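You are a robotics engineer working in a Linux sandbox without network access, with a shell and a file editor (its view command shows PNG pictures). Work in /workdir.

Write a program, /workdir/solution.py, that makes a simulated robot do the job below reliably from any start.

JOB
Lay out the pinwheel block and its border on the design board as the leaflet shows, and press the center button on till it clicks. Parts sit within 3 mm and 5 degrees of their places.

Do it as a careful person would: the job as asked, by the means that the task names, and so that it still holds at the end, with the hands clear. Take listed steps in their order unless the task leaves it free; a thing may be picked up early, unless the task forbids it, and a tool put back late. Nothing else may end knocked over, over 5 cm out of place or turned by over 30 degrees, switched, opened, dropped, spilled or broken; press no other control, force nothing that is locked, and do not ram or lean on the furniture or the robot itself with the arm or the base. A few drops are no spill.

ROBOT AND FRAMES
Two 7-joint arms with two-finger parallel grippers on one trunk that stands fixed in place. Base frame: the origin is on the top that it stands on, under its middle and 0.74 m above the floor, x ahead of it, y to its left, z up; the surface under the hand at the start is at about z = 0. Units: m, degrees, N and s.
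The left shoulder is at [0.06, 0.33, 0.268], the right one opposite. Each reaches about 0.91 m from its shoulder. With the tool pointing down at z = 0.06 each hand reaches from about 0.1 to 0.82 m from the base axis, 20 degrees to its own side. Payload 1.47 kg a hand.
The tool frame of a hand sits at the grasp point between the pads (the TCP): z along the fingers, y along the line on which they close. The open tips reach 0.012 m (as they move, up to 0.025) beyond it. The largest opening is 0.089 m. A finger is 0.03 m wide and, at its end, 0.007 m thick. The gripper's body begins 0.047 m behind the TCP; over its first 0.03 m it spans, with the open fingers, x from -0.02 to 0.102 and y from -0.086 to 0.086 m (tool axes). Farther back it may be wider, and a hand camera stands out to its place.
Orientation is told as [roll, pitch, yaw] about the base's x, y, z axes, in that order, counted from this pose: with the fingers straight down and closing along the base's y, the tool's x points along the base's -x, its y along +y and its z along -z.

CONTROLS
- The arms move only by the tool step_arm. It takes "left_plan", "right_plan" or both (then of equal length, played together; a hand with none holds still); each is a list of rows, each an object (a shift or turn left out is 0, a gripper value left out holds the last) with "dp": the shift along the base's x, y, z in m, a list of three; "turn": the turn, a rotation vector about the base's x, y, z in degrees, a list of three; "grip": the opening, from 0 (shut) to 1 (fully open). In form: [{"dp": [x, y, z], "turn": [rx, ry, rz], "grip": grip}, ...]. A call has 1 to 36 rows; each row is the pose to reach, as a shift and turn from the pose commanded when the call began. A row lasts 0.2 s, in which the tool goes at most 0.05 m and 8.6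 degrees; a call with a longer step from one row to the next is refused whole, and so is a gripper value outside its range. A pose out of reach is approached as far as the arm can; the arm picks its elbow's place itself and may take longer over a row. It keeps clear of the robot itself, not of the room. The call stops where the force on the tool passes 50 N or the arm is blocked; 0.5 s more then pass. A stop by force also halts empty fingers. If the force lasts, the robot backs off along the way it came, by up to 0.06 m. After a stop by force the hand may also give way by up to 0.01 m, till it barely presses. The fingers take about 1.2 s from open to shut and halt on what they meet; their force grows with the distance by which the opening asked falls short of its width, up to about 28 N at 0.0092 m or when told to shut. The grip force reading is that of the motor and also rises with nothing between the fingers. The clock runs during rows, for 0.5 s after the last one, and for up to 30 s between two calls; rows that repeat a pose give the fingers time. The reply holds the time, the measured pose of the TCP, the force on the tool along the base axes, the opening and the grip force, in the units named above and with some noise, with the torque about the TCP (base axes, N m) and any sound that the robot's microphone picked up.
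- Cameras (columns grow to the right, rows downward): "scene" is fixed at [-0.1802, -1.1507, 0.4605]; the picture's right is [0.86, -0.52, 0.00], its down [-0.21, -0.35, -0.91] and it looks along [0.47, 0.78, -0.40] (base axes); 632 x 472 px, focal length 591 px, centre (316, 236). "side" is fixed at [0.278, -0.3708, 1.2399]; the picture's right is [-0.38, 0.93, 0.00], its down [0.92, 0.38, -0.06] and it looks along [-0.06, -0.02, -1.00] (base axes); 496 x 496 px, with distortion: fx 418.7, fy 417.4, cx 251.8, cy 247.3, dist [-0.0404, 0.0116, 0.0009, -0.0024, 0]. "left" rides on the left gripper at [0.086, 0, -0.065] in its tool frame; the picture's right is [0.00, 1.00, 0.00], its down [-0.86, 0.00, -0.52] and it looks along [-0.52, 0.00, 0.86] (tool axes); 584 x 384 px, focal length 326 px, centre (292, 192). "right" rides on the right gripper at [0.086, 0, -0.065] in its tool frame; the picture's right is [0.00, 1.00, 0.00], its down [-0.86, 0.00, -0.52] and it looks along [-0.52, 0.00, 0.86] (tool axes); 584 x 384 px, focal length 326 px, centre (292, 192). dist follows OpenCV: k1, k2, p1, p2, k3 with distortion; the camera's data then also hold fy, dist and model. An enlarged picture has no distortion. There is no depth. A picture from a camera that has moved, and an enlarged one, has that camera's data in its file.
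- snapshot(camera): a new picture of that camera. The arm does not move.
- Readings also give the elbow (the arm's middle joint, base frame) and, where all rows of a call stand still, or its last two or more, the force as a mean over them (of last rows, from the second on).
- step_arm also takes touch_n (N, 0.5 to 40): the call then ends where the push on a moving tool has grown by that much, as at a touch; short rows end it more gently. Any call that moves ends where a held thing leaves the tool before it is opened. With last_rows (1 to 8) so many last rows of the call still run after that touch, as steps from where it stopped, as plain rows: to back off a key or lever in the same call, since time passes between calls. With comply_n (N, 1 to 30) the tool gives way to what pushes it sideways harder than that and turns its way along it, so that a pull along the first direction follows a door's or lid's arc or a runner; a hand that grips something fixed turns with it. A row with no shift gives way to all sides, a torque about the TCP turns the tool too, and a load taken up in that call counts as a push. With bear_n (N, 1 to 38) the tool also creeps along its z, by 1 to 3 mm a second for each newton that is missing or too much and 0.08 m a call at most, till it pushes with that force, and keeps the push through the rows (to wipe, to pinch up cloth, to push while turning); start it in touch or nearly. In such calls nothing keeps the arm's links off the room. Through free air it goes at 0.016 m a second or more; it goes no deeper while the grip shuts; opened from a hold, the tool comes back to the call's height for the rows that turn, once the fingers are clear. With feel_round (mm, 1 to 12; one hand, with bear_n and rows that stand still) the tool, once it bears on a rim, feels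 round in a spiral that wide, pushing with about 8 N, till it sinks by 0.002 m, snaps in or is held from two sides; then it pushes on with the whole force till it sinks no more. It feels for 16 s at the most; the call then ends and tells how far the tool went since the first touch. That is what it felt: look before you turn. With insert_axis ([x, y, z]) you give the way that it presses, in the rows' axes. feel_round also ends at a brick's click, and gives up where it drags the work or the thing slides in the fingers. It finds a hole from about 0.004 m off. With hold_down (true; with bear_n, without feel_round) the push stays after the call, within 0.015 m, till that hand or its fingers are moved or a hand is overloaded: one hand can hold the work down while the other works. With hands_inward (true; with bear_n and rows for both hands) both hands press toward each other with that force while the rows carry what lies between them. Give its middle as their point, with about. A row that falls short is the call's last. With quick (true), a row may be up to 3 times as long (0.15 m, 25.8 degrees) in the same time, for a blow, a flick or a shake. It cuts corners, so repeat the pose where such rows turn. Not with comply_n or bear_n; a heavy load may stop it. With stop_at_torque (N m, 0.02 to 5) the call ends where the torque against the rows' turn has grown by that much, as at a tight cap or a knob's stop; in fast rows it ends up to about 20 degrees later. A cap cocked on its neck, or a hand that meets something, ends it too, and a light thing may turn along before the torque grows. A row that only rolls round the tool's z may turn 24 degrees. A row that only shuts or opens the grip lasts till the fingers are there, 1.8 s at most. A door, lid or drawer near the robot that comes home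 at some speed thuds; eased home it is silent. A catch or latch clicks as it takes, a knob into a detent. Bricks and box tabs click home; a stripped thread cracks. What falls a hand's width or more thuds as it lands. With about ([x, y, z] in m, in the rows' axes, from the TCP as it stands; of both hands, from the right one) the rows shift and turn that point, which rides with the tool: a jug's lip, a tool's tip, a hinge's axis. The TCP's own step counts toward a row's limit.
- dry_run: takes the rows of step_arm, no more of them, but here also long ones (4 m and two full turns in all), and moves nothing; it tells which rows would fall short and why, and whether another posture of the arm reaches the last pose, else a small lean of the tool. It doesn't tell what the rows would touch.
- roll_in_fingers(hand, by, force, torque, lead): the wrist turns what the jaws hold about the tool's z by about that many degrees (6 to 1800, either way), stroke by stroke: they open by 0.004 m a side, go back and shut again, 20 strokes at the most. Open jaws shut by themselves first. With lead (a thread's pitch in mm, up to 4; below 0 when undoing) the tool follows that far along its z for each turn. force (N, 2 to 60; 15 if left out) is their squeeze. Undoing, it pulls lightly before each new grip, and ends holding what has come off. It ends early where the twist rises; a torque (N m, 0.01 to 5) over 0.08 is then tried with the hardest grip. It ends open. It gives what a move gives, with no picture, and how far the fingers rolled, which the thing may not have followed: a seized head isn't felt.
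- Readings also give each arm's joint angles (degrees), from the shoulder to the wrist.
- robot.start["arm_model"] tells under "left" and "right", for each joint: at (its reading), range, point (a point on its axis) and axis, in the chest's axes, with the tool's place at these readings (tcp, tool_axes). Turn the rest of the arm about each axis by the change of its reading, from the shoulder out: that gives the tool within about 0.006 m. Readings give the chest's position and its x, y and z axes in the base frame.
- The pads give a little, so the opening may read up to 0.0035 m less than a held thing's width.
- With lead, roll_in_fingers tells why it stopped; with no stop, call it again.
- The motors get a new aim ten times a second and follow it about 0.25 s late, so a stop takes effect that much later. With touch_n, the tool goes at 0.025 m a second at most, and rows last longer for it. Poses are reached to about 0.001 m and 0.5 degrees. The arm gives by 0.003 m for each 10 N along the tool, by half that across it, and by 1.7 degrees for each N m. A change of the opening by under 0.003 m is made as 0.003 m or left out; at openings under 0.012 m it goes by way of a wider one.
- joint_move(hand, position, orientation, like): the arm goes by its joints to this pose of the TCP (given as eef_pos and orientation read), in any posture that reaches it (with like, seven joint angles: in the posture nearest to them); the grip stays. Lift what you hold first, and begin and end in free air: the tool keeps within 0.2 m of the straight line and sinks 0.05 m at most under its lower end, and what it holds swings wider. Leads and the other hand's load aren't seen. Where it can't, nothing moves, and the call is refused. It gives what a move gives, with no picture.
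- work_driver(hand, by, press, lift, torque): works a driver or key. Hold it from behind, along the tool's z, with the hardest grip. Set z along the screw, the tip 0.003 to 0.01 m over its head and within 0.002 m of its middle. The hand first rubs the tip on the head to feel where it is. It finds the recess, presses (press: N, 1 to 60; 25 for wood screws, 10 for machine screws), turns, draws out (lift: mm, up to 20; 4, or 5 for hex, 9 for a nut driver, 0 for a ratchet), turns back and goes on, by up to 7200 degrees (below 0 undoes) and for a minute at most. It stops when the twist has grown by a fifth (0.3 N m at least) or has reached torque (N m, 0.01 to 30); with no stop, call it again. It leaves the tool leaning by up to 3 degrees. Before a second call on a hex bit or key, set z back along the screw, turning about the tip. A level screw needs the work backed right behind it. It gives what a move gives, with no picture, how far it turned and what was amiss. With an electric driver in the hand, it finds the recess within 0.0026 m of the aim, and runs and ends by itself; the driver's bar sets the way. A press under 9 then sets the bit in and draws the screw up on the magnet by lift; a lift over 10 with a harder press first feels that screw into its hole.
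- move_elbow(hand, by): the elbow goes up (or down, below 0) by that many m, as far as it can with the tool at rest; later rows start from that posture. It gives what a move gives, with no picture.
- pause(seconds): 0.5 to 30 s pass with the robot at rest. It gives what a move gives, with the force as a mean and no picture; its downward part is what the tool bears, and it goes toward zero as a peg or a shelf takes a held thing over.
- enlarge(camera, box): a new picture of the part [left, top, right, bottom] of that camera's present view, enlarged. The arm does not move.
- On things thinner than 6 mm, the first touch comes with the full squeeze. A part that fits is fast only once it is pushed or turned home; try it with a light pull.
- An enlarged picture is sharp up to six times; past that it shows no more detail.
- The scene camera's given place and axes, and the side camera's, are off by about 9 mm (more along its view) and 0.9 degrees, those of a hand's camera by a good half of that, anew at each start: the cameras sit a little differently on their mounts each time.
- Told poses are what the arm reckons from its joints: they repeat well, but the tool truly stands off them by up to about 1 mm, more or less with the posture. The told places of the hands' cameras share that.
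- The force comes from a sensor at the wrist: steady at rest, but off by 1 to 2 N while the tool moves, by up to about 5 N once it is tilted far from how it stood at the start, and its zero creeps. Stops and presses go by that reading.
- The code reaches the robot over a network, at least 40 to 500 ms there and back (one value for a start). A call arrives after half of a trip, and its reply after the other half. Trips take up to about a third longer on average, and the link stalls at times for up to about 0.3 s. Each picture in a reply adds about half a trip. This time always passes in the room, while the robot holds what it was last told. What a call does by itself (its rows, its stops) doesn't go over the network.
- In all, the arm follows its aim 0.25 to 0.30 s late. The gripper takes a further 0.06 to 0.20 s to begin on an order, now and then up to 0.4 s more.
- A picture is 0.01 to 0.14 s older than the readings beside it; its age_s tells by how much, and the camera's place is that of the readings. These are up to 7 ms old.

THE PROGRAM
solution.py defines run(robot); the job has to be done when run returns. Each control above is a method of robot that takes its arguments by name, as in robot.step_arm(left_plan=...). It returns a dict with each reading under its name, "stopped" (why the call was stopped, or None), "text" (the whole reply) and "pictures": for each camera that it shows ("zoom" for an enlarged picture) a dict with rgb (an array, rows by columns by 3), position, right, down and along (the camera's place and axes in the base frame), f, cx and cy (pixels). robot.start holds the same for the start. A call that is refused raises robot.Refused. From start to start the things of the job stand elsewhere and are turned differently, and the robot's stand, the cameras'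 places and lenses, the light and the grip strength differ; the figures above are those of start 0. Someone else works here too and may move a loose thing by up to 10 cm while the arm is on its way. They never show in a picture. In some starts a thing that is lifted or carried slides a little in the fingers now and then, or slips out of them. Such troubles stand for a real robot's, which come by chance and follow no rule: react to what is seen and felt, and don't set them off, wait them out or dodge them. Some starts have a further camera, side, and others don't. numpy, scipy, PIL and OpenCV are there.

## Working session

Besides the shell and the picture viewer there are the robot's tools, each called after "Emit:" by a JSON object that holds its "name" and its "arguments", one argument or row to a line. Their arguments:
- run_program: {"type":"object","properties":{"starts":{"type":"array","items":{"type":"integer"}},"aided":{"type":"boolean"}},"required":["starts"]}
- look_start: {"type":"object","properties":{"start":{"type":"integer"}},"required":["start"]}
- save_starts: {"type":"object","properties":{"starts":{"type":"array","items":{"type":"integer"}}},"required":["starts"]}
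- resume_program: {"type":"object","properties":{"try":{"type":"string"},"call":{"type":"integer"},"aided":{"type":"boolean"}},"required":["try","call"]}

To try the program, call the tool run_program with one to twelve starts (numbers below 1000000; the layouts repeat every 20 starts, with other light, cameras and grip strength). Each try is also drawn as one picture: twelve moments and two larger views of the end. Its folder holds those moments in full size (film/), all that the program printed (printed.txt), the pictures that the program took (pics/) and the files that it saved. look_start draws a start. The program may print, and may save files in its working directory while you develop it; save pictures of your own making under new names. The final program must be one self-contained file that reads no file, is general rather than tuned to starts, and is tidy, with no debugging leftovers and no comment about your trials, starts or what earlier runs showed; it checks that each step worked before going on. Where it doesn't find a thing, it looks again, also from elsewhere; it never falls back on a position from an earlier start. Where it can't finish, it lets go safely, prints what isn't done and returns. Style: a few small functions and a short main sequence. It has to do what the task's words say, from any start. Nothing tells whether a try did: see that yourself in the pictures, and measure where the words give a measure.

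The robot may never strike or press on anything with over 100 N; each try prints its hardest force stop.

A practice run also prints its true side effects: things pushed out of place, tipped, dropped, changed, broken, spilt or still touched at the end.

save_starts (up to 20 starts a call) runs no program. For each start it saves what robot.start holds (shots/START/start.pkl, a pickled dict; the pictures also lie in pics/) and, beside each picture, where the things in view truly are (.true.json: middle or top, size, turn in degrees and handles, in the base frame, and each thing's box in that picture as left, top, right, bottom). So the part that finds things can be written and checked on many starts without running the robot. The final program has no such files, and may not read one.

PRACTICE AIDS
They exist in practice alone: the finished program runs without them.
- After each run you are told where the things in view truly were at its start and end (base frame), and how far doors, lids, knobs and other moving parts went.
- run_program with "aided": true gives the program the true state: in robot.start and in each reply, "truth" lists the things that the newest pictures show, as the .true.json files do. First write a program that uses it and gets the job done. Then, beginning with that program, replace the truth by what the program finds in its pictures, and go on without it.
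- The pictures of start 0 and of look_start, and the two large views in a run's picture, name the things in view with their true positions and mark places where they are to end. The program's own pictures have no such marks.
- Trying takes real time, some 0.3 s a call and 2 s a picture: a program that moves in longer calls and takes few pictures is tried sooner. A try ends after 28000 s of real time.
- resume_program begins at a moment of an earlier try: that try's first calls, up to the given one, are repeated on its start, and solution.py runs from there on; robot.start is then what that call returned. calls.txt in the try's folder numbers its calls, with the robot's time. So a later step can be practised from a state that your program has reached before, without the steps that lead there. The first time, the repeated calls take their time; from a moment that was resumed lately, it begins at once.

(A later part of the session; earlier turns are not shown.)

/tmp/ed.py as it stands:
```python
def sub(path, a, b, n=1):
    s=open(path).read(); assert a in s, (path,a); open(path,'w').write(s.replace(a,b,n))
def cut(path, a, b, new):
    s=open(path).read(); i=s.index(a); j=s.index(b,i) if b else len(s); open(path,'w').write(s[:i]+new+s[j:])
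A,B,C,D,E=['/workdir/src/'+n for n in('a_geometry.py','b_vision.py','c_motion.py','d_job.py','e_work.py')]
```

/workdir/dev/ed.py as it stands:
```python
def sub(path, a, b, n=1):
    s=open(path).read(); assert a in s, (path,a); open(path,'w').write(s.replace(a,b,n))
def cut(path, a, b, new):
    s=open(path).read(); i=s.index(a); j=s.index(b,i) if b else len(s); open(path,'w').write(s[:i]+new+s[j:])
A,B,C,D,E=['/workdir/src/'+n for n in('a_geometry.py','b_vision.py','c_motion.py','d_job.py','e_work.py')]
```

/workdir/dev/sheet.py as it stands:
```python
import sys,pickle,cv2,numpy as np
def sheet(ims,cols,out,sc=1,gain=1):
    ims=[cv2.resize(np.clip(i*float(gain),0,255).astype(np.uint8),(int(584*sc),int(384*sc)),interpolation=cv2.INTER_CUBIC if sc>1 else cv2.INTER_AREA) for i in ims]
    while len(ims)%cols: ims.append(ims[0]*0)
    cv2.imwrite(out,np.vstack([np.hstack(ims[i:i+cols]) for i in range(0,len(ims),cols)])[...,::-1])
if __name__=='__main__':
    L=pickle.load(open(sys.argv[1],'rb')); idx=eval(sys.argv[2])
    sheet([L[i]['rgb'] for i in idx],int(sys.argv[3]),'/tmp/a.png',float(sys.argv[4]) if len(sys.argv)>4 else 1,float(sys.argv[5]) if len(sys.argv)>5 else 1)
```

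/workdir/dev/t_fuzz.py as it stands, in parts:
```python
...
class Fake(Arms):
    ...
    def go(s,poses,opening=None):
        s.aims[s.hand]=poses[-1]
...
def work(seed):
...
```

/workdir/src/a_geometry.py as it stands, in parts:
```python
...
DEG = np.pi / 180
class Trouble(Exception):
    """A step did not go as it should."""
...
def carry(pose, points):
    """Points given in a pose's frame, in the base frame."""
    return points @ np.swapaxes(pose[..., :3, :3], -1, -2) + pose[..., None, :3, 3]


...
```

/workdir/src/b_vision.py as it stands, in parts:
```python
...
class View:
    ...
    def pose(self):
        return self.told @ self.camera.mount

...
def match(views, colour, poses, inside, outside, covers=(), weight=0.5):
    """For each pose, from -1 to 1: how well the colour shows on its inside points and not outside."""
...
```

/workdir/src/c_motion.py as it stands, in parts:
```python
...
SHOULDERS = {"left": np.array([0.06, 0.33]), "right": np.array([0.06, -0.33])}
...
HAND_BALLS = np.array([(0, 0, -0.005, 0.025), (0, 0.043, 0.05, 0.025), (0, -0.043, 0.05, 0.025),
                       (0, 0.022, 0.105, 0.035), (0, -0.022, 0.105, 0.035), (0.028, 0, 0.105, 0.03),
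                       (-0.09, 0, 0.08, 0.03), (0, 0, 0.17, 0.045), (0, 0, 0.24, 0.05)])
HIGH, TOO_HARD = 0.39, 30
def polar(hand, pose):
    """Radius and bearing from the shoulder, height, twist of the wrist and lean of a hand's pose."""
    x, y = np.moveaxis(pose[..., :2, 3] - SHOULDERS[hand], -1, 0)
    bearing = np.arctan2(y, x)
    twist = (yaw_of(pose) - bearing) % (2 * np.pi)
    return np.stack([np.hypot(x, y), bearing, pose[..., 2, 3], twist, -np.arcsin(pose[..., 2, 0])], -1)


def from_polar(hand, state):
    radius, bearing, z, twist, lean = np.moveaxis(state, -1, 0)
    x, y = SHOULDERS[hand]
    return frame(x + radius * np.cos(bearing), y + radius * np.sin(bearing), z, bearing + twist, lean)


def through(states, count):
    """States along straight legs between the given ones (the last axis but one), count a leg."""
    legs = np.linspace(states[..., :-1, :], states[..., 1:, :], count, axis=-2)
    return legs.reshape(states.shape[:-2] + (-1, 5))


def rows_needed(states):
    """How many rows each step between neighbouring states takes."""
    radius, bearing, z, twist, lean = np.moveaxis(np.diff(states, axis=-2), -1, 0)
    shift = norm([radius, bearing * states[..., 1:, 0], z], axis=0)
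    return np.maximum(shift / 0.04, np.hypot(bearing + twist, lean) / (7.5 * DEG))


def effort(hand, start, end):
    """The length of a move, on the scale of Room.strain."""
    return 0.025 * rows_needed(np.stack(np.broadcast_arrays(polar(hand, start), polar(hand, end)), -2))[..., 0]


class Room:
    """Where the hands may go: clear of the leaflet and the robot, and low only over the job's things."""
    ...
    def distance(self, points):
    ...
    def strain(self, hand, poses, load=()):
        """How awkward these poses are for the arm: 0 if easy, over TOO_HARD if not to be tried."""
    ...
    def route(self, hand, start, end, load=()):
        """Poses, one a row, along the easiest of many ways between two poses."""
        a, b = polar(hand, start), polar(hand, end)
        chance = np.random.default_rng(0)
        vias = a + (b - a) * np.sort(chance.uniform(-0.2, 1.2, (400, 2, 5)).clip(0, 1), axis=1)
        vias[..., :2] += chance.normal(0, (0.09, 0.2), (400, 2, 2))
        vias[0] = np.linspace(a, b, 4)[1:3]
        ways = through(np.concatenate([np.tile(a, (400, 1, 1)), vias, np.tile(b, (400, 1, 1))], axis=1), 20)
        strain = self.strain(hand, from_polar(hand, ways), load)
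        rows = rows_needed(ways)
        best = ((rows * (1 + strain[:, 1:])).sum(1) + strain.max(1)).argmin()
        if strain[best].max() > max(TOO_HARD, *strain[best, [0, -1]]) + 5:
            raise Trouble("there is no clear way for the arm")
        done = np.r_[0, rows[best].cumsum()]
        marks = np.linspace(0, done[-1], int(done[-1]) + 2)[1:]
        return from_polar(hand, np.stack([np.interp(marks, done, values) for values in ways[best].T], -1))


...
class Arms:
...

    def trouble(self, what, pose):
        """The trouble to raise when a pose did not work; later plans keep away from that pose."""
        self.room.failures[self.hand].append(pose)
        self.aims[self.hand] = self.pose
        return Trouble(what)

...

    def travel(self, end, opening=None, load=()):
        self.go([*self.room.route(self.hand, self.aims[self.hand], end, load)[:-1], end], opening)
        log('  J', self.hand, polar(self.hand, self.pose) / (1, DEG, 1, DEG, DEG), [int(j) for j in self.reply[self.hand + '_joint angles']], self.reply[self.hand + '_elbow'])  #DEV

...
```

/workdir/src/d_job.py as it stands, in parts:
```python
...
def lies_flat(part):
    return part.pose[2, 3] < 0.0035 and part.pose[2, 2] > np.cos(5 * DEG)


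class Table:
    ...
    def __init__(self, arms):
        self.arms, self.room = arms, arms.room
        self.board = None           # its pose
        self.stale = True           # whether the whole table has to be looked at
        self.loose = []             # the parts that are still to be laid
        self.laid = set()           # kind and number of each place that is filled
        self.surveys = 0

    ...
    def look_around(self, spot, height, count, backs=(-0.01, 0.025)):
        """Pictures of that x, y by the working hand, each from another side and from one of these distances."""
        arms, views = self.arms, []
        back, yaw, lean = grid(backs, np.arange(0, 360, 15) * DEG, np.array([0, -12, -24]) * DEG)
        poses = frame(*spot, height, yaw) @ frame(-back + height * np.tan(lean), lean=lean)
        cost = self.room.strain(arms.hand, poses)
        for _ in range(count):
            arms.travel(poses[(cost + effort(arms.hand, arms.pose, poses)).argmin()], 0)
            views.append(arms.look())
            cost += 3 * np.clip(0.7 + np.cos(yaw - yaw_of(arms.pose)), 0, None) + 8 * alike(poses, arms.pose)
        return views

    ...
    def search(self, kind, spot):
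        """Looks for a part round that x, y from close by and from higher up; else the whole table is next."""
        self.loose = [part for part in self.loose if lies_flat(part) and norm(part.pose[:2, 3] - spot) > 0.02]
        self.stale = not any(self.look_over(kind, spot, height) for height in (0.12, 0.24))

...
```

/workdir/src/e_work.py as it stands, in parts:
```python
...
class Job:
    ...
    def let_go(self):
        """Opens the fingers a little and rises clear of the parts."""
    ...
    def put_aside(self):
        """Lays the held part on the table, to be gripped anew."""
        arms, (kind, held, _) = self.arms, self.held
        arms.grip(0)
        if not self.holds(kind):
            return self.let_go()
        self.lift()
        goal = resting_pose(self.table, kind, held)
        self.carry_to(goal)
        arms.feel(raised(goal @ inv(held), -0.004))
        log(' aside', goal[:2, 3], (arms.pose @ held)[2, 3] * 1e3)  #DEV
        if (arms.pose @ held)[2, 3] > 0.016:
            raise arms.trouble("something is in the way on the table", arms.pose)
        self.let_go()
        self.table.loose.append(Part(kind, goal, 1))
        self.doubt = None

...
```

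```bash
cd /workdir && python3 - <<'EOF'
exec(open('/workdir/dev/ed.py').read())
sub(C,'''        """Poses, one a row, along the easiest of many ways between two poses."""''','''        """Poses, one a row, along the easiest of many ways between two poses; None if none is clear."""''')
sub(C,'''        best = ((rows * (1 + strain[:, 1:])).sum(1) + strain.max(1)).argmin()
        if strain[best].max() > max(TOO_HARD, *strain[best, [0, -1]]) + 5:
            raise Trouble("there is no clear way for the arm")
''','''        clear = strain.max(1) < max(TOO_HARD, *strain[0, [0, -1]]) + 5
        if not clear.any():
            return None
        best = np.where(clear, (rows * (1 + strain[:, 1:])).sum(1) + strain.max(1), np.inf).argmin()
''')
sub(C,'''        self.go([*self.room.route(self.hand, self.aims[self.hand], end, load)[:-1], end], opening)
''','''        way = self.room.route(self.hand, self.aims[self.hand], end, load)
        if way is None:
            raise self.trouble("there is no clear way for the arm", end)
        self.go([*way[:-1], end], opening)
''')
EOF
time OMP_NUM_THREADS=1 timeout 560 python3 dev/t_fuzz.py 300
```

```text
1 orange strip [ 0.1  -0.43] 40 ['look0.24']
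12 black square [0.09 0.44] 60 ['look0.12', 'look0.24']
17 black square [0.04 0.24] 45 []
18 button [0.05 0.17] 8 ['look0.12']
25 orange strip [ 0.15 -0.34] 51 []
29 button [0.02 0.48] 14 ['look0.12', 'carry']
32 button [0.03 0.46] 33 ['look0.12', 'carry']
55 button [ 0.09 -0.44] 40 ['look0.12', 'look0.24']
56 black triangle [0.02 0.17] 8 ['look0.12']
59 black square [ 0.09 -0.43] 73 ['look0.12', 'look0.24']
61 orange strip [0.05 0.17] 8 ['look0.12']
69 red triangle [ 0.1  -0.47] 16 ['look0.12']
77 red triangle [ 0.14 -0.41] 17 ['look0.24']
78 black square [0.12 0.46] 13 ['look0.12']
80 button [0.02 0.18] 10 ['look0.12']
93 button [ 0.05 -0.19] 12 ['look0.12']
95 orange strip [0.06 0.46] 54 ['look0.12', 'carry']
123 red triangle [0.05 0.48] 29 ['look0.12', 'carry']
130 black square [ 0.01 -0.18] 7 ['look0.12']
134 black square [ 0.1 -0.5] 8 ['look0.12']
143 button [0.02 0.19] 11 ['look0.12']
159 button [ 0.09 -0.46] 29 ['look0.12']
161 button [0.05 0.45] 81 ['look0.12', 'carry']
172 black triangle [0.07 0.24] 42 []
184 black triangle [ 0.05 -0.17] 7 ['look0.12']
188 orange strip [0.01 0.15] 11 ['look0.12']
201 black triangle [ 0.07 -0.47] 32 ['look0.12']
214 red triangle [0.03 0.48] 19 ['look0.12', 'carry']
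227 orange strip [0.04 0.5 ] 11 ['look0.12']
235 black square [ 0.05 -0.46] 48 ['look0.12', 'carry']
238 black square [ 0.05 -0.17] 8 ['look0.12']
250 black triangle [0.11 0.43] 58 ['look0.24']
253 orange strip [ 0.1  -0.49] 10 ['look0.12']
255 red triangle [ 0.02 -0.43] 41 ['look0.24', 'carry']
280 black triangle [ 0.04 -0.5 ] 8 ['look0.12']
287 button [ 0.15 -0.31] 43 []
294 red triangle [ 0.05 -0.49] 17 ['carry']
Counter({('look0.12', 'there is no clear way for the arm'): 28, ('carry', 'there is no clear way for the arm'): 9, ('look0.24', 'there is no clear way for the arm'): 7})
real	1m17.609s
user	2m22.765s
sys	0m7.279s
```

```bash
cd /workdir && cat > dev/t_fuzz2.py <<'EOF'
exec(open('/workdir/dev/t_fuzz.py').read().split("if __name__")[0])
old=Room.route
def route(self,hand,start,end,load=()):
    r=old(self,hand,start,end,load)
    if r is None:
        U=(1,DEG,1,DEG,DEG)
        print('   ',hand,polar(hand,start)/U,'%.0f'%self.strain(hand,start,load),'->',polar(hand,end)/U,'%.0f'%self.strain(hand,end,load),'sides',np.array(self.sides))
    return r
Room.route=route
for s in map(int,sys.argv[1:]): print(work(s))
EOF
python3 dev/t_fuzz2.py 18 29 56 130 78 69 123 214 294 77 32
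```

```text
    left [  0.2  -83.68   0.12 218.68 -12.  ] 2 -> [   0.18 -109.92    0.12  124.92  -12.  ] 3 sides [-0.49  0.63]
(18, 'button', array([0.05, 0.17]), np.float64(7.893784969323675), [('look0.12', 'there is no clear way for the arm')])
    left [  0.16 107.44   0.11  46.1   21.  ] 9 -> [  0.19 118.67   0.12 226.33 -12.  ] 2 sides [-0.6   0.59]
    left [  0.16 107.44   0.08  46.1   21.  ] 9 -> [  0.42 -59.83   0.08 155.57  21.  ] 3 sides [-0.6   0.59]
(29, 'button', array([0.02, 0.48]), np.float64(14.12185675839976), [('look0.12', 'there is no clear way for the arm'), ('carry', 'there is no clear way for the arm')])
    left [   0.17 -101.41    0.12   48.4    21.  ] 3 -> [   0.18 -100.22    0.12  220.22  -12.  ] 3 sides [-0.5   0.62]
(56, 'black triangle', array([0.02, 0.17]), np.float64(8.233304348321258), [('look0.12', 'there is no clear way for the arm')])
    right [  0.19 122.51   0.12 222.49 -12.  ] 2 -> [  0.18  95.56   0.12 129.44 -12.  ] 2 sides [-0.75  0.37]
(130, 'black square', array([ 0.01, -0.18]), np.float64(6.716412539255557), [('look0.12', 'there is no clear way for the arm')])
    left [  0.15  62.45   0.12 311.88  21.  ] 3 -> [  0.18  52.83   0.12 142.17 -12.  ] 2 sides [-0.6   0.57]
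(78, 'black square', array([0.12, 0.46]), np.float64(13.2666467932677), [('look0.12', 'there is no clear way for the arm')])
    right [  0.16 -72.59   0.12  45.98  21.  ] 9 -> [  0.18 -60.98   0.12 225.98 -12.  ] 3 sides [-0.58  0.57]
(69, 'red triangle', array([ 0.1 , -0.47]), np.float64(15.844551819751608), [('look0.12', 'there is no clear way for the arm')])
    left [  0.17 122.01   0.12 237.99 -24.  ] 7 -> [  0.16  65.76   0.12 114.24 -24.  ] 7 sides [-0.55  0.59]
    left [  0.15  98.86   0.08 246.72 -26.  ] 15 -> [  0.24  19.34   0.08 280.66 -26.  ] 8 sides [-0.55  0.59]
(123, 'red triangle', array([0.05, 0.48]), np.float64(28.55165369597013), [('look0.12', 'there is no clear way for the arm'), ('carry', 'there is no clear way for the arm')])
    left [  0.15 103.16   0.12  54.74  21.  ] 5 -> [  0.18 115.35   0.12 229.65 -12.  ] 6 sides [-0.55  0.59]
    left [  0.15 103.16   0.08  54.74  21.  ] 8 -> [  0.39 -43.11   0.08 107.9   21.  ] 3 sides [-0.55  0.59]
(214, 'red triangle', array([0.03, 0.48]), np.float64(18.53768539003666), [('look0.12', 'there is no clear way for the arm'), ('carry', 'there is no clear way for the arm')])
    right [  0.16 -98.47   0.08 115.31 -26.  ] 9 -> [  0.24 -21.61   0.08  81.61 -26.  ] 8 sides [-0.6   0.63]
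(294, 'red triangle', array([ 0.05, -0.49]), np.float64(17.460012171459503), [('carry', 'there is no clear way for the arm')])
    right [  0.14 -11.95   0.24 236.95 -12.  ] 2 -> [   0.13 -110.97    0.24  125.97  -24.  ] 7 sides [-0.55  0.57]
(77, 'red triangle', array([ 0.14, -0.41]), np.float64(17.217902687160844), [('look0.24', 'there is no clear way for the arm')])
    left [  0.16 118.79   0.12 226.21 -24.  ] 9 -> [  0.15  74.18   0.12 120.82 -24.  ] 17 sides [-0.6   0.57]
    left [  0.14 108.42   0.08 226.96 -26.  ] 23 -> [  0.25  14.96   0.08 285.04 -26.  ] 8 sides [-0.6   0.57]
(32, 'button', array([0.03, 0.46]), np.float64(32.52256813550126), [('look0.12', 'there is no clear way for the arm'), ('carry', 'there is no clear way for the arm')])
```

```bash
cd /workdir && python3 - <<'EOF'
exec(open('/workdir/dev/ed.py').read())
sub(C,'''        vias = a + (b - a) * np.sort(chance.uniform(-0.2, 1.2, (400, 2, 5)).clip(0, 1), axis=1)
        vias[..., :2] += chance.normal(0, (0.09, 0.2), (400, 2, 2))
        vias[0] = np.linspace(a, b, 4)[1:3]
        ways = through(np.concatenate([np.tile(a, (400, 1, 1)), vias, np.tile(b, (400, 1, 1))], axis=1), 20)
''','''        vias = a + (b - a) * np.sort(chance.uniform(-0.2, 1.2, (500, 2, 5)).clip(0, 1), axis=1)
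        vias[400:] = np.array([a, b]) + (0.1, 0, 0, 0, 0)       # outward first, then across and in again
        vias[..., :2] += chance.normal(0, (0.09, 0.2), (500, 2, 2))
        vias[0] = np.linspace(a, b, 4)[1:3]
        ways = through(np.concatenate([np.tile(a, (500, 1, 1)), vias, np.tile(b, (500, 1, 1))], axis=1), 20)
''')
EOF
time OMP_NUM_THREADS=1 timeout 560 python3 dev/t_fuzz.py 300
```

```text
1 orange strip [ 0.1  -0.43] 40 ['look0.24']
12 black square [0.09 0.44] 60 ['look0.12', 'look0.24']
17 black square [0.04 0.24] 45 []
18 button [0.05 0.17] 8 ['look0.12']
25 orange strip [ 0.15 -0.34] 51 []
29 button [0.02 0.48] 14 ['look0.12', 'carry']
32 button [0.03 0.46] 33 ['look0.12', 'carry']
55 button [ 0.09 -0.44] 40 ['look0.12']
56 black triangle [0.02 0.17] 8 ['look0.12']
59 black square [ 0.09 -0.43] 73 ['look0.12', 'look0.24']
61 orange strip [0.05 0.17] 8 ['look0.12']
69 red triangle [ 0.1  -0.47] 16 ['look0.12']
77 red triangle [ 0.14 -0.41] 17 ['look0.24']
78 black square [0.12 0.46] 13 ['look0.12']
80 button [0.02 0.18] 10 ['look0.12']
93 button [ 0.05 -0.19] 12 ['look0.12']
95 orange strip [0.06 0.46] 54 ['look0.12', 'carry']
102 orange strip [0.01 0.5 ] 5 ['look0.12']
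110 orange strip [ 0.02 -0.49] 8 ['look0.12']
120 black triangle [0.08 0.16] 8 ['look0.12']
123 red triangle [0.05 0.48] 29 ['look0.12', 'carry']
130 black square [ 0.01 -0.18] 7 ['look0.12']
134 black square [ 0.1 -0.5] 8 ['look0.12']
143 button [0.02 0.19] 11 ['look0.12']
156 button [ 0.07 -0.49] 20 ['look0.12']
159 button [ 0.09 -0.46] 29 ['look0.12']
161 button [0.05 0.45] 81 ['look0.12', 'carry']
172 black triangle [0.07 0.24] 42 []
184 black triangle [ 0.05 -0.17] 7 ['look0.12']
188 orange strip [0.01 0.15] 11 ['look0.12']
201 black triangle [ 0.07 -0.47] 32 ['look0.12']
214 red triangle [0.03 0.48] 19 ['look0.12', 'carry']
227 orange strip [0.04 0.5 ] 11 ['look0.12']
235 black square [ 0.05 -0.46] 48 ['look0.12', 'carry']
238 black square [ 0.05 -0.17] 8 ['look0.12']
250 black triangle [0.11 0.43] 58 ['look0.24']
253 orange strip [ 0.1  -0.49] 10 ['look0.12']
255 red triangle [ 0.02 -0.43] 41 ['look0.24', 'carry']
280 black triangle [ 0.04 -0.5 ] 8 ['look0.12']
287 button [ 0.15 -0.31] 43 []
294 red triangle [ 0.05 -0.49] 17 ['look0.12', 'carry']
Counter({('look0.12', 'there is no clear way for the arm'): 33, ('carry', 'there is no clear way for the arm'): 9, ('look0.24', 'there is no clear way for the arm'): 6})
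real	1m46.542s
user	3m12.808s
sys	0m12.700s
```

```bash
cd /workdir && python3 - <<'EOF'
exec(open('/workdir/dev/ed.py').read())
cut(C,'''        a, b = polar(hand, start), polar(hand, end)
        chance''','''        strain = self.strain(hand, from_polar(hand, ways), load)''','''        ways = some_ways(polar(hand, start), polar(hand, end))
''')
sub(C,'''def rows_needed(states):''','''def some_ways(a, b):
    """Many ways between two states: the straight one, bent ones, and some by the open ground ahead."""
    chance, ends = np.random.default_rng(0), np.array([a, b])
    bent = a + (b - a) * np.sort(chance.uniform(-0.2, 1.2, (400, 2, 5)).clip(0, 1), axis=1)
    bent[..., :2] += chance.normal(0, (0.09, 0.2), (400, 2, 2))
    wide = np.tile(ends, (200, 1, 1))
    wide[..., :2] += ((0.36, 0) - ends[:, :2]) * chance.uniform(-0.2, 1.2, (200, 2, 2))
    vias = np.concatenate([np.linspace(a, b, 4)[None, 1:3], bent, wide])
    return through(np.insert(vias, [0, 2], ends, axis=1), 20)


def rows_needed(states):''')
EOF
sed -n '/def route/,/return from_polar/p' src/c_motion.py; time OMP_NUM_THREADS=1 timeout 560 python3 dev/t_fuzz.py 300
```

```text
    def route(self, hand, start, end, load=()):
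        """Poses, one a row, along the easiest of many ways between two poses; None if none is clear."""
        ways = some_ways(polar(hand, start), polar(hand, end))
        strain = self.strain(hand, from_polar(hand, ways), load)
        rows = rows_needed(ways)
        clear = strain.max(1) < max(TOO_HARD, *strain[0, [0, -1]]) + 5
        if not clear.any():
            return None
        best = np.where(clear, (rows * (1 + strain[:, 1:])).sum(1) + strain.max(1), np.inf).argmin()
        done = np.r_[0, rows[best].cumsum()]
        marks = np.linspace(0, done[-1], int(done[-1]) + 2)[1:]
        return from_polar(hand, np.stack([np.interp(marks, done, values) for values in ways[best].T], -1))
1 orange strip [ 0.1  -0.43] 40 ['look0.24']
12 black square [0.09 0.44] 60 ['look0.12', 'look0.24']
17 black square [0.04 0.24] 45 []
18 button [0.05 0.17] 8 ['look0.12']
25 orange strip [ 0.15 -0.34] 51 []
29 button [0.02 0.48] 14 ['look0.12', 'carry']
32 button [0.03 0.46] 33 ['look0.12', 'carry']
55 button [ 0.09 -0.44] 40 ['look0.12', 'look0.24']
56 black triangle [0.02 0.17] 8 ['look0.12']
59 black square [ 0.09 -0.43] 73 ['look0.12', 'look0.24']
61 orange strip [0.05 0.17] 8 ['look0.12']
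69 red triangle [ 0.1  -0.47] 16 ['look0.12']
77 red triangle [ 0.14 -0.41] 17 ['look0.24']
78 black square [0.12 0.46] 13 ['look0.12']
80 button [0.02 0.18] 10 ['look0.12']
93 button [ 0.05 -0.19] 12 ['look0.12']
95 orange strip [0.06 0.46] 54 ['look0.12', 'carry']
123 red triangle [0.05 0.48] 29 ['look0.12', 'carry']
130 black square [ 0.01 -0.18] 7 ['look0.12']
143 button [0.02 0.19] 11 ['look0.12']
159 button [ 0.09 -0.46] 29 ['look0.12']
161 button [0.05 0.45] 81 ['look0.12', 'carry']
172 black triangle [0.07 0.24] 42 []
184 black triangle [ 0.05 -0.17] 7 ['look0.12']
188 orange strip [0.01 0.15] 11 ['look0.12']
201 black triangle [ 0.07 -0.47] 32 ['look0.12']
214 red triangle [0.03 0.48] 19 ['look0.12', 'carry']
227 orange strip [0.04 0.5 ] 11 ['look0.12']
235 black square [ 0.05 -0.46] 48 ['look0.12', 'carry']
238 black square [ 0.05 -0.17] 8 ['look0.12']
250 black triangle [0.11 0.43] 58 ['look0.24']
255 red triangle [ 0.02 -0.43] 41 ['look0.24', 'carry']
280 black triangle [ 0.04 -0.5 ] 8 ['look0.12']
287 button [ 0.15 -0.31] 43 []
294 red triangle [ 0.05 -0.49] 17 ['carry']
Counter({('look0.12', 'there is no clear way for the arm'): 26, ('carry', 'there is no clear way for the arm'): 9, ('look0.24', 'there is no clear way for the arm'): 7})
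real	1m49.744s
user	2m58.053s
sys	0m35.093s
```

```bash
cd /workdir && cat > dev/t_fuzz3.py <<'EOF'
exec(open('/workdir/dev/t_fuzz.py').read().split("if __name__")[0])
old=Room.route
def route(self,hand,start,end,load=()):
    r=old(self,hand,start,end,load)
    if r is None:
        U=(1,DEG,1,DEG,DEG)
        print('   ',hand,polar(hand,start)/U,'%.0f'%self.strain(hand,start,load),'->',polar(hand,end)/U,'%.0f'%self.strain(hand,end,load),'sides',np.array(self.sides))
        ways=some_ways(polar(hand,start),polar(hand,end)); s=self.strain(hand,from_polar(hand,ways),load); i=s.max(1).argmin(); j=s[i].argmax()
        p=from_polar(hand,ways[i,j]); c=carry(p,HAND_BALLS[:,:3])
        print('      best',i,'%.0f'%s[i,j],j,ways[i,j]/U,(self.distance(c)-HAND_BALLS[:,3])*1e3, 'other',norm(p[:2,3]-SHOULDERS[hand]*(1,-1)))
    return r
Room.route=route
for s in map(int,sys.argv[1:]): print(work(s))
EOF
python3 dev/t_fuzz3.py 18 29 56 130 78 69 123 214 294 77 32
```

```text
    left [  0.2  -83.68   0.12 218.68 -12.  ] 2 -> [   0.18 -109.92    0.12  124.92  -12.  ] 3 sides [-0.49  0.63]
      best 355 36 39 [  0.16 -74.42   0.12 124.92 -12.  ] [ 76.96  52.36 119.4   64.98  98.16  69.44  20.65  74.84  55.31] other 0.5071841443861509
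(18, 'button', array([0.05, 0.17]), np.float64(7.893784969323675), [('look0.12', 'there is no clear way for the arm')])
    left [  0.16 107.44   0.11  46.1   21.  ] 9 -> [  0.19 118.67   0.12 226.33 -12.  ] 2 sides [-0.6   0.59]
      best 292 62 28 [  0.17 121.52   0.12 147.7    0.74] [86.85 67.65 90.89 64.91 81.88 57.83 -3.13 64.95 59.19] other 0.8096276394421436
    left [  0.16 107.44   0.08  46.1   21.  ] 9 -> [  0.42 -59.83   0.08 155.57  21.  ] 3 sides [-0.6   0.59]
      best 413 45 19 [ 0.13 72.16  0.08 46.1  21.  ] [46.08 36.65 75.38 53.8  57.96 50.35 12.21 37.86 10.76] other 0.7850645456249395
(29, 'button', array([0.02, 0.48]), np.float64(14.12185675839976), [('look0.12', 'there is no clear way for the arm'), ('carry', 'there is no clear way for the arm')])
    left [   0.18 -100.22    0.12  220.22  -12.  ] 3 -> [   0.2  -116.82    0.12  131.82  -12.  ] 4 sides [-0.5   0.62]
      best 15 46 39 [   0.13 -119.8     0.12  186.49  -12.  ] [43.47 65.62 57.03 59.92 55.71 33.99 29.11 59.67 58.66] other 0.5529940067984075
(56, 'black triangle', array([0.02, 0.17]), np.float64(8.233304348321258), [('look0.12', 'there is no clear way for the arm')])
    right [  0.19 122.51   0.12 222.49 -12.  ] 2 -> [  0.18  95.56   0.12 129.44 -12.  ] 2 sides [-0.75  0.37]
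      best 355 38 19 [  0.14 147.22   0.12 186.42 -12.  ] [ 56.31  77.94  69.33  72.64  68.42  46.82 145.61  72.51  82.01] other 0.5958105806390471
(130, 'black square', array([ 0.01, -0.18]), np.float64(6.716412539255557), [('look0.12', 'there is no clear way for the arm')])
    left [  0.16  35.86   0.12 114.14 -24.  ] 7 -> [  0.15  95.07   0.12 249.93 -24.  ] 17 sides [-0.6   0.57]
      best 432 64 39 [  0.13  38.07   0.12 249.93 -24.  ] [47.65 95.76 20.62 76.81 41.09 50.16 23.09 51.48 19.4 ] other 0.7481609451229457
(78, 'black square', array([0.12, 0.46]), np.float64(13.2666467932677), [('look0.12', 'there is no clear way for the arm')])
    right [  0.17 -47.38   0.12 242.38 -24.  ] 7 -> [   0.17 -102.62    0.12  117.62  -24.  ] 17 sides [-0.58  0.57]
      best 263 36 19 [  0.1  -68.41   0.12 153.3  -24.  ] [19.92 30.97 62.21 45.56 59.78 32.28 13.11 43.55 10.19] other 0.7583664877982044
(69, 'red triangle', array([ 0.1 , -0.47]), np.float64(15.844551819751608), [('look0.12', 'there is no clear way for the arm')])
    left [  0.17 122.01   0.12 237.99 -24.  ] 7 -> [  0.16  65.76   0.12 114.24 -24.  ] 7 sides [-0.55  0.59]
      best 355 39 46 [  0.14 110.59   0.12 114.24 -24.  ] [59.85 35.48 51.53 56.08 40.66 63.51 10.47 27.63  2.56] other 0.79610521462589
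    left [  0.15  98.86   0.08 246.72 -26.  ] 15 -> [  0.24  19.34   0.08 280.66 -26.  ] 8 sides [-0.55  0.59]
      best 557 59 13 [  0.14  63.68   0.08 246.72 -26.  ] [57.06 60.01 33.17 45.26 54.95 62.38 11.25 27.81 -0.56] other 0.7887777118224445
(123, 'red triangle', array([0.05, 0.48]), np.float64(28.55165369597013), [('look0.12', 'there is no clear way for the arm'), ('carry', 'there is no clear way for the arm')])
    left [  0.15 103.16   0.12  54.74  21.  ] 5 -> [  0.18 115.35   0.12 229.65 -12.  ] 6 sides [-0.55  0.59]
      best 199 66 43 [  0.15 115.87   0.12 164.86  -7.8 ] [68.59 70.78 91.62 66.78 74.97 51.28 -8.4  52.2  37.86] other 0.7997508258028125
    left [  0.15 103.16   0.08  54.74  21.  ] 8 -> [  0.39 -43.11   0.08 107.9   21.  ] 3 sides [-0.55  0.59]
      best 318 48 22 [ 0.16 63.74  0.08 67.62 21.  ] [73.95 45.96 48.64 64.64 37.73 37.64 57.82 24.78  0.95] other 0.8043884398543762
(214, 'red triangle', array([0.03, 0.48]), np.float64(18.53768539003666), [('look0.12', 'there is no clear way for the arm'), ('carry', 'there is no clear way for the arm')])
    right [  0.16 -98.47   0.08 115.31 -26.  ] 9 -> [  0.24 -21.61   0.08  81.61 -26.  ] 8 sides [-0.6   0.63]
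      best 511 37 12 [  0.15 -69.27   0.08 115.31 -26.  ] [63.41 40.87 61.26 62.71 48.49 69.39 18.42 33.25  6.16] other 0.7994986626394512
(294, 'red triangle', array([ 0.05, -0.49]), np.float64(17.460012171459503), [('carry', 'there is no clear way for the arm')])
    right [  0.14 -11.95   0.24 236.95 -12.  ] 2 -> [   0.13 -110.97    0.24  125.97  -24.  ] 7 sides [-0.55  0.57]
      best 20 55 39 [  0.09 -58.76   0.24 125.97 -24.  ] [ 4.95 -4.68 53.16 14.47 40.79 17.31  5.75 40.3  99.25] other 0.7376608625268007
(77, 'red triangle', array([ 0.14, -0.41]), np.float64(17.217902687160844), [('look0.24', 'there is no clear way for the arm')])
    left [  0.16 118.79   0.12 226.21 -24.  ] 9 -> [  0.15  74.18   0.12 120.82 -24.  ] 17 sides [-0.6   0.57]
      best 254 83 39 [  0.11  82.13   0.12 120.82 -24.  ] [29.32 12.39 52.2  32.82 52.82 35.   49.99 52.77 36.67] other 0.7724350974586942
    left [  0.14 108.42   0.08 226.96 -26.  ] 23 -> [  0.25  14.96   0.08 285.04 -26.  ] 8 sides [-0.6   0.57]
      best 43 103 26 [  0.11  68.05   0.08 227.66 -26.  ] [ 26.82  70.39  21.52  47.77  42.16  38.28  -0.69  21.64 -11.  ] other 0.7643483152138455
(32, 'button', array([0.03, 0.46]), np.float64(32.52256813550126), [('look0.12', 'there is no clear way for the arm'), ('carry', 'there is no clear way for the arm')])
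```

```bash
cd /workdir && cat > /tmp/t.py <<'EOF'
exec(open('/workdir/dev/lib.py').read())
U=np.array((1,DEG,1,DEG,DEG))
a=np.array([0.2,-83.68,0.12,218.68,-12])*U; b=np.array([0.18,-109.92,0.12,124.92,-12])*U
room=Room(); ways=some_ways(a,b); s=room.strain('left',from_polar('left',ways)); print(np.sort(s[401:].max(1))[:10],np.sort(s[:401].max(1))[:10])
i=401+s[401:].max(1).argmin(); print(np.c_[ways[i]/U,s[i]][::4])
EOF
python3 /tmp/t.py
```

```text
[32.61 34.1  36.08 37.3  39.71 41.21 41.76 42.03 42.6  43.44] [38.21 39.82 39.98 40.58 41.21 44.35 44.63 45.28 46.39 47.3 ]
[[   0.2   -83.68    0.12  218.68  -12.      1.78]
 [   0.23  -70.92    0.12  218.68  -12.      1.78]
 [   0.25  -58.17    0.12  218.68  -12.      1.78]
 [   0.28  -45.41    0.12  218.68  -12.      1.78]
 [   0.31  -32.65    0.12  218.68  -12.      1.78]
 [   0.33  -23.09    0.12  218.68  -12.      1.78]
 [   0.29  -34.08    0.12  198.94  -12.      1.78]
 [   0.26  -45.07    0.12  179.2   -12.      1.78]
 [   0.22  -56.06    0.12  159.46  -12.      1.78]
 [   0.19  -67.05    0.12  139.72  -12.      1.78]
 [   0.16  -75.29    0.12  124.92  -12.     32.61]
 [   0.17  -82.58    0.12  124.92  -12.     26.58]
 [   0.17  -89.87    0.12  124.92  -12.     27.06]
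 [   0.17  -97.16    0.12  124.92  -12.     12.77]
 [   0.18 -104.45    0.12  124.92  -12.      8.59]]
```

```bash
cd /workdir && python3 - <<'EOF'
exec(open('/workdir/dev/ed.py').read())
sub(C,'''    wide[..., :2] += ((0.36, 0) - ends[:, :2]) * chance.uniform(-0.2, 1.2, (200, 2, 2))
''','''    wide[..., :3] += ((0.36, 0, 0.25) - ends[:, :3]) * chance.uniform(-0.4, 1, (200, 2, 3)).clip(0)
''')
sub(C,'''    def travel(self, end, opening=None, load=()):''','''    def can_reach(self, end):
        return self.room.route(self.hand, self.aims[self.hand], end) is not None

    def travel(self, end, opening=None, load=()):''')
sub(D,'''            arms.travel(poses[(cost + effort(arms.hand, arms.pose, poses)).argmin()], 0)
''','''            ranked = poses[(cost + effort(arms.hand, arms.pose, poses)).argsort()]
            arms.travel(next(filter(arms.can_reach, ranked), ranked[0]), 0)
''')
EOF
time OMP_NUM_THREADS=1 timeout 560 python3 dev/t_fuzz.py 600
```

```text
1 orange strip [ 0.1  -0.43] 40 []
12 black square [0.09 0.44] 60 []
17 black square [0.04 0.24] 45 []
25 orange strip [ 0.15 -0.34] 51 []
29 button [0.02 0.48] 14 ['carry']
32 button [0.03 0.46] 33 ['carry']
55 button [ 0.09 -0.44] 40 []
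59 black square [ 0.09 -0.43] 73 []
95 orange strip [0.06 0.46] 54 ['carry']
123 red triangle [0.05 0.48] 29 ['carry']
161 button [0.05 0.45] 81 ['carry']
172 black triangle [0.07 0.24] 42 []
235 black square [ 0.05 -0.46] 48 ['carry']
250 black triangle [0.11 0.43] 58 []
255 red triangle [ 0.02 -0.43] 41 ['carry']
287 button [ 0.15 -0.31] 43 []
294 red triangle [ 0.05 -0.49] 17 ['carry']
366 red triangle [0.15 0.32] 39 []
404 button [ 0.02 -0.22] 20 ['carry']
409 red triangle [0.01 0.44] 22 ['carry']
431 black square [ 0.05 -0.47] 42 []
475 orange strip [0.03 0.43] 47 ['carry']
486 black triangle [ 0.04 -0.24] 40 []
495 red triangle [ 0.13 -0.28] 44 []
498 orange strip [ 0.01 -0.4 ] 49 ['carry']
505 button [ 0.02 -0.25] 40 []
516 black triangle [0.04 0.24] 40 []
525 black square [ 0.01 -0.41] 71 ['carry']
532 black square [0.01 0.46] 24 ['carry']
542 button [ 0.05 -0.24] 39 []
554 black square [0.05 0.44] 41 ['carry']
555 orange strip [0.07 0.44] 69 []
584 black triangle [0.14 0.29] 39 []
Counter({('carry', 'there is no clear way for the arm'): 15})
real	6m52.390s
user	11m5.059s
sys	2m19.938s
```

```bash
cd /workdir && python3 - <<'EOF'
exec(open('/workdir/dev/ed.py').read())
sub(C,'''    def trouble(self, what, pose):
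        """The trouble to raise when a pose did not work; later plans keep away from that pose."""
        self.room.failures[self.hand].append(pose)
''','''    def trouble(self, what, *poses):
        """The trouble to raise when poses did not work; later plans keep away from them."""
        self.room.failures[self.hand] += poses
''')
sub(C,'''raise self.trouble("there is no clear way for the arm", end)''','''raise self.trouble("there is no clear way for the arm", self.pose, end)''')
sub(E,'''        self.let_go()
        self.table.search(part.kind, part.pose[:2, 3])
        self.doubt = None
''','''        self.let_go()
        self.doubt = None
        self.table.search(part.kind, part.pose[:2, 3])
''')
sub(D,'''        self.loose = [part for part in self.loose if lies_flat(part) and norm(part.pose[:2, 3] - spot) > 0.02]
''','''        self.stale = True
        self.loose = [part for part in self.loose if lies_flat(part) and norm(part.pose[:2, 3] - spot) > 0.02]
''')
EOF
grep -n "TROUBLE\|DEV DROP\|survey" runs/032_start4/dev.txt | cut -c1-200; awk '/does not go into/{print NR}' runs/032_start4/dev.txt
```

```text
24: 15 survey [376 1.4] -2.9 [0.54 0.09] 17 [0.76 0.84 0.88] 0
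66: 29 DEV DROP
67: 29 TROUBLE dev drop 
116: 43 DEV DROP
117: 43 TROUBLE dev drop 
136: 48 DEV DROP
137: 48 TROUBLE dev drop 
274: 80 DEV DROP
275: 80 TROUBLE dev drop 
331: 97 DEV DROP
332: 97 TROUBLE dev drop 
445:119 TROUBLE the black square does not go into its place 
467:131 survey [376 2.3] -2.8 [0.54 0.09] 4 [0.73 0.90 1.0] 13
538:153 DEV DROP
539:153 TROUBLE dev drop 
633:170 TROUBLE the black triangle does not go into its place 
655:182 survey [376 1.4] -2.7 [0.54 0.09] 2 [0.72 0.85] 15
445
633
```

```bash
cd /workdir && sed -n '325,400p;440,600p;628,700p' runs/032_start4/dev.txt | grep -v "  J \|STOP\|swing" | cut -c1-200
```

```text
 95  sits orange strip 0 1.4 0.71
 95 black square 2 right 0.41 [0.42 -0.38 -0.00] [0.36 -7.3 200 -0.00] [0.31 48.0 114 0.00] 798
 96  look [-0.93 0.21] 0.88
 97  held [-0.07 -1.5] -0.48 1.0 [0.87 1.0 -36.7] 14.4 [0.65 -0.07 -24.7 195 [50.0 50.0 23.0]]
 97 DEV DROP
 97 TROUBLE dev drop 
100   board [-0.00 -0.25] -0.24 0.69
100   board [0.19 -0.29] -0.00 0.65
100   board [0.44 0.82] -0.07 0.52
100   fallen [262 -100 18.0] 0.99 0.93 0.90 [261 -99.8 15.8] 3.0
100 black square 2 right 8.1 [0.26 -0.10 0.02] [0.30 49.0 53.6 -1.1] 837
100  aside [0.17 -0.11] 1.1
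100 black square 2 right 0.12 [0.17 -0.11 0.00] [0.24 63.3 56.7 -0.00] [0.32 48.1 69.1 0.00] 858
101  look [0.33 -0.37] 0.96
102  held [-0.46 0.03] 0.01 0.93 [-0.04 0.52 -36.8] 14.8 [1.1 0.87 -24.8 240 [50.0 50.0 23.0]]
103  sight [0.06 0.08] 0.06 0.90 -1.4 1.0 [1.6 0.11 -25.2 240 [50.0 50.0 23.0]]
103   board [-0.65 -0.45] -0.12 0.69
103  sink [0.22 0.52 3.6] 0.60
103  sink [0.32 0.22 3.1] 0.30
104  sight [0.91 -0.06] -4.4 1.0 -0.16 1.0 [1.6 0.58 -24.5 235 [50.0 50.0 23.0]]
104   board [0.13 0.14] 0.03 0.70
104  sink [-0.24 0.19 2.0] 0.50
104  sink [-0.14 0.29 -1.1] 0.50
105   board [0.17 -0.05] 0.12 0.72
105  sits black square 2 1.2 0.63
105 black square 3 right 0.55 [0.56 -0.36 -0.00] [0.50 -3.2 196 -0.00] [0.47 28.5 194 -0.00] 892
106  look [-0.95 -1.3] 0.89
107  held [-0.49 -1.5] 0.03 0.96 [0.87 1.3 -37.3] 14.4 [221 -324 -16.5 164 [50.0 50.0 23.0]]
108  sight [-0.24 -0.04] -0.20 1.0 -1.2 1.0 [144 -143 -61.4 135 [50.0 50.0 23.0]]
108   board [-0.50 0.06] -0.04 0.72
108  sink [0.32 0.14 5.4] 0.30
108  sink [0.42 -0.06 2.8] 0.70
108  sink [0.12 0.04 2.5] 0.80
109  sight [-1.5 0.02] -0.11 0.86 -3.7 1.0 [145 -143 -60.8 135 [50.0 50.0 23.0]]
109   board [0.26 -0.18] 0.01 0.69
109  sink [0.22 0.60 2.1] 0.90
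109  sink [0.62 0.50 2.1] 1.0
110  sight [-1.5 0.05] -0.20 0.86 -4.4 1.0 [142 -144 -61.8 134 [50.0 50.0 23.0]]
110   board [-0.25 0.04] -0.01 0.71
110  sink [-0.02 0.22 2.4] 1.0
110  sink [0.08 0.32 2.4] 0.70
111  sight [-1.5 0.04] -0.31 0.86 -3.6 1.0 [143 -144 -60.7 134 [50.0 50.0 23.0]]
111   board [-0.35 0.20] -0.01 0.65
111  sink [0.79 -0.09 6.8] 0.40
111  sink [0.69 -0.09 6.5] 0.50
112  sight [-1.4 -0.00] 0.03 0.86 -1.7 0.96 [142 -143 -60.8 134 [50.0 50.0 23.0]]
112   board [0.25 -0.21] 0.02 0.71
112  sink [-0.09 -0.06 6.2] 0.90
112  sink [-0.09 0.04 5.9] 0.60
119  sink [-0.03 -0.37 6.0] 0.60
119  sink [-0.03 -0.17 5.5] 0.50
119  sink [-0.13 -0.17 5.5] 0.50
119 TROUBLE the black square does not go into its place 
119  aside [0.45 -0.29] 2.0
131   board [-1.6 2.4] 1.1 0.70
131   board [-1.8 2.3] 1.2 0.68
131 survey [376 2.3] -2.8 [0.54 0.09] 4 [0.73 0.90 1.0] 13
131 black square 0 left 0.51 [0.47 0.41 -0.00] [0.42 11.5 215 0.00] [0.48 -28.7 266 0.00] 1098
132  look [0.32 0.15] 1.0
133  held [0.12 -0.83] -0.44 1.0 [0.36 0.55 -36.2] 14.8 [0.82 0.69 -24.2 120 [50.0 50.0 23.0]]
134  sight [0.01 -0.08] -0.09 1.0 -0.59 1.0 [1.0 1.1 -25.0 119 [50.0 50.0 23.0]]
134   board [-0.18 -0.38] 0.01 0.66
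134  sink [0.14 -0.46 -0.22] 0.40
135   board [-0.10 0.05] 0.05 0.59
135  sits black square 0 1.2 0.68
135 black square 1 left 0.50 [0.37 0.50 -0.00] [0.36 28.5 145 0.00] [0.31 -45.3 208 -0.00] 1124
136  look [-0.05 -0.40] 1.0
137  held [-0.56 0.28] -0.21 1.0 [0.85 -0.07 -36.4] 14.4 [0.83 -0.21 -24.4 105 [50.0 50.0 23.0]]
138  sight [0.04 0.03] 0.02 1.0 -0.79 1.0 [0.95 0.39 -25.6 105 [50.0 50.0 23.0]]
138   board [-0.17 -0.05] -0.06 0.92
138  sink [0.50 -0.24 0.32] 0.40
139   board [0.36 -0.13] -0.12 0.86
139  sits black square 1 1.0 0.75
139 black square 3 right 1.1 [0.45 -0.29 -0.00] [0.39 5.6 309 0.00] [0.47 28.6 298 0.00] 1149
140  look [-0.20 0.15] 0.97
141  held [-0.33 -0.65] -0.41 1.0 [-0.03 -0.92 -36.1] 14.8 [-267 12.4 -15.6 41.8 [50.0 50.0 23.0]]
142  sight [0.19 -0.05] -4.6 1.0 -0.68 1.0 [-101 175 -60.9 29.6 [50.0 50.0 23.0]]
142   board [0.47 -1.6] -0.04 0.73
142  sink [0.17 -0.09 -0.45] 1.1
143   board [0.11 0.20] -0.03 0.79
143  sits black square 3 1.3 0.63
146   board [0.10 -0.30] 0.17 0.57
146   board [-0.22 -0.25] 0.06 0.67
146   board [0.08 -0.64] 0.15 0.64
146  sits black square 0 1.8 0.47
146  sits black square 1 2.0 0.71
146  sits black square 2 2.0 0.59
146  sits black square 3 2.3 0.67
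146  sits black triangle 0 1.4 0.55
146  sits black triangle 1 2.6 0.69
148   board [-0.27 0.42] 0.13 0.73
148   board [-0.31 -0.11] 0.06 0.62
148  sits black triangle 1 2.9 0.74
151   board [-0.09 -0.00] 0.01 0.56
151   board [-0.01 0.53] 0.08 0.70
151   board [0.14 0.27] -0.09 0.61
151   fallen [324 27.4 12.0] 0.95 0.88 0.54 [326 26.3 11.5] 4.8
151 black triangle 1 right 8.1 [0.33 0.03 0.01] [0.44 53.1 304 -0.67] 1224
151  aside [0.17 0.03] 1.4
151 black triangle 1 right 0.16 [0.17 0.03 0.00] [0.38 72.9 257 -0.00] [0.45 53.3 304 -0.00] 1246
152  look [1.8 0.88] 0.89
153  held [-0.61 -1.2] -0.17 1.0 [0.44 -1.3 -36.3] 14.8 [8.7 12.2 -24.3 90.3 [74.0 70.0 23.0]]
153 DEV DROP
153 TROUBLE dev drop 
156   board [-0.27 -0.55] 0.18 0.58
156   board [-0.40 -0.33] 0.03 0.64
156   board [-0.18 -0.03] 0.20 0.65
156   fallen [331 43.4 24.0] 0.82 0.67 0.77 [336 48.5 26.0] 34.2
156 black triangle 1 right 8.1 [0.34 0.05 0.03] [0.45 54.9 70.3 -0.88] 1278
156  aside [0.15 0.03] -0.12
156 black triangle 1 right 0.17 [0.15 0.03 0.00] [0.37 75.9 59.1 -0.00] [0.45 53.3 79.1 0.00] 1302
157  look [-0.58 1.1] 1.0
158  held [-1.1 -0.30] -0.44 0.89 [0.43 0.35 -36.8] 14.4 [1.8 -16.1 -24.8 315 [74.0 70.0 23.0]]
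159  sight [0.08 0.18] 0.26 0.82 -1.9 0.90 [2.8 -15.7 -25.0 315 [74.0 70.0 23.0]]
159   board [0.00 0.07] 0.02 0.72
159  sink [0.36 0.43 4.2] 0.80
159  sink [0.36 0.33 4.1] 1.0
160  sight [-0.92 0.85] 0.59 0.86 -5.1 0.89 [2.8 -15.5 -28.3 315 [74.0 70.0 23.0]]
160   board [-0.15 0.11] -0.01 0.71
160  sink [-0.16 -0.33 2.8] 1.1
160  sink [-0.16 -0.33 2.8] 1.1
161  sight [-0.98 0.75] 0.34 0.84 -4.9 0.91 [2.8 -15.4 -27.9 315 [74.0 70.0 23.0]]
161   board [0.08 -0.09] 0.01 0.68
161  sink [-0.53 0.80 7.7] 0.80
161  sink [-0.53 0.70 7.3] 0.80
162  sight [-0.95 0.73] 0.43 0.84 -4.2 0.89 [2.9 -15.5 -27.6 315 [74.0 70.0 23.0]]
162   board [0.35 0.00] -0.01 0.70
162  sink [0.39 -0.67 6.2] 0.80
162  sink [0.39 -0.77 6.0] 0.50
163  sight [-1.0 0.65] 0.35 0.82 -4.5 0.94 [2.1 -16.1 -27.7 315 [74.0 70.0 23.0]]
163   board [-0.37 -0.01] -0.01 0.70
163  sink [-0.44 0.40 2.7] 1.1
163  sink [-0.24 0.50 2.8] 1.7
164  sight [-0.95 0.69] 0.31 0.83 -4.8 0.92 [2.2 -16.3 -27.6 315 [74.0 70.0 23.0]]
164   board [0.23 -0.10] -0.05 0.69
164  sink [-0.49 0.16 5.7] 0.90
164  sink [-0.49 0.06 5.7] 0.90
165  sight [-0.92 0.73] 0.42 0.83 -4.2 0.89 [2.7 -15.4 -27.8 315 [74.0 70.0 23.0]]
165   board [-0.11 0.16] 0.04 0.73
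165  sink [0.37 0.01 7.1] 1.4
165  sink [0.37 0.11 7.1] 1.2
166  sight [-0.90 0.73] 0.63 0.84 -5.0 0.92 [3.2 -16.0 -28.1 315 [74.0 70.0 23.0]]
166   board [0.01 -0.03] 0.07 0.69
170   board [0.14 -0.16] 0.01 0.72
170  sink [-0.94 -0.02 8.9] 1.0
170  sink [-0.94 -0.02 8.9] 1.2
170 TROUBLE the black triangle does not go into its place 
170  aside [0.31 -0.31] 6.4
182   board [-1.7 1.7] -0.77 0.55
182   board [-1.6 1.4] -0.71 0.63
182 survey [376 1.4] -2.7 [0.54 0.09] 2 [0.72 0.85] 15
182 black triangle 1 right 1.1 [0.31 -0.31 -0.00] [0.25 4.2 311 -0.00] [0.45 53.4 259 0.00] 1504
183  look [0.52 -0.22] 1.0
184  held [-0.58 -0.62] 0.35 1.0 [-0.10 -1.1 -36.6] 14.4 [-3.6 16.0 -24.6 135 [74.0 70.0 23.0]]
185  sight [0.16 -0.11] -0.09 0.97 -1.0 1.0 [-3.7 15.8 -25.6 135 [74.0 70.0 23.0]]
185   board [-0.47 -1.9] -0.12 0.58
185  sink [-0.09 0.24 0.18] 1.1
186   board [0.38 -0.05] 0.01 0.46
186  sits black triangle 1 0.56 0.67
189   board [-0.18 0.15] 0.01 0.54
189   board [-0.13 0.35] 0.20 0.54
189   board [0.50 -0.22] 0.14 0.53
189  sits black square 0 1.3 0.52
189  sits black square 1 1.8 0.52
189  sits black square 2 1.1 0.68
189  sits black square 3 1.8 0.67
189  sits black triangle 0 1.0 0.63
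189  sits black triangle 1 2.6 0.63
189  sits black triangle 2 1.5 0.66
189  sits black triangle 3 0.72 0.56
189  sits orange strip 0 1.9 0.70
189  sits orange strip 1 1.3 0.70
189  sits orange strip 2 2.3 0.68
189  sits orange strip 3 2.2 0.72
189  sits red triangle 0 0.79 0.86
189  sits red triangle 1 1.0 0.87
189  sits red triangle 2 1.6 0.82
189  sits red triangle 3 0.79 0.82
189 button 0 right 0.40 [0.53 -0.22 -0.00] [0.48 12.9 128 -0.00] [0.46 46.1 146 0.00] 1552
190  look [2.0 -0.44] 0.86
191  held [0.01 -0.59] 0.00 0.98 [-0.21 0.75 -28.8] 27.7 None
192  sight [0.30 -0.11] -0.10 0.95 1.2 0.97 None
192   board [-1.0 0.56] -0.25 0.69
192   EXTRA {'heard': 'snap'}
```

```bash
cd /workdir && python3 - <<'EOF'
import glob,re,numpy as np
R=[]
for f in sorted(glob.glob('runs/0[23]*/dev.txt')):
    if f<'runs/021': continue
    L=[l for l in open(f) if ' J ' not in l and 'STOP' not in l]
    k=0
    for i,l in enumerate(L):
        if ' held ' in l: k=0
        m=re.match(r' *\d+  sight \[(\S+) (\S+)\] (\S+) (\S+) (\S+) (\S+)',l)
        if not m: continue
        dx,dy,yaw,fit,dz,ff=map(float,m.groups()); k+=1
        res=None
        for n in L[i+1:i+12]:
            if ' sight' in n or 'does not go' in n: res='again'; break
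            if ' sits' in n: res='ok'; break
            if 'TROUBLE' in n: res='trouble'; break
        R.append((np.hypot(dx,dy),abs(yaw),fit,dz,ff,k,res,f[5:-8]))
import collections
for first in (True,False):
  print('first' if first else 'later')
  for lo,hi in [(0,.3),(.3,.5),(.5,.7),(.7,.9),(.9,1.1),(1.1,1.5),(1.5,99)]:
    print('  shift',lo,hi,dict(collections.Counter(r[6] for r in R if lo<=r[0]<hi and (r[5]==1)==first)))
  for lo,hi in [(-99,-3),(-3,-2),(-2,-1.5),(-1.5,-1),(-1,1),(1,2),(2,99)]:
    print('  dz',lo,hi,dict(collections.Counter(r[6] for r in R if lo<=r[3]<hi and (r[5]==1)==first)))
print(collections.Counter(r[5] for r in R if r[6]=='ok'))
EOF
```

```text
Traceback (most recent call last):
  File "<stdin>", line 11, in <module>
ValueError: could not convert string to float: '[9.8'
```

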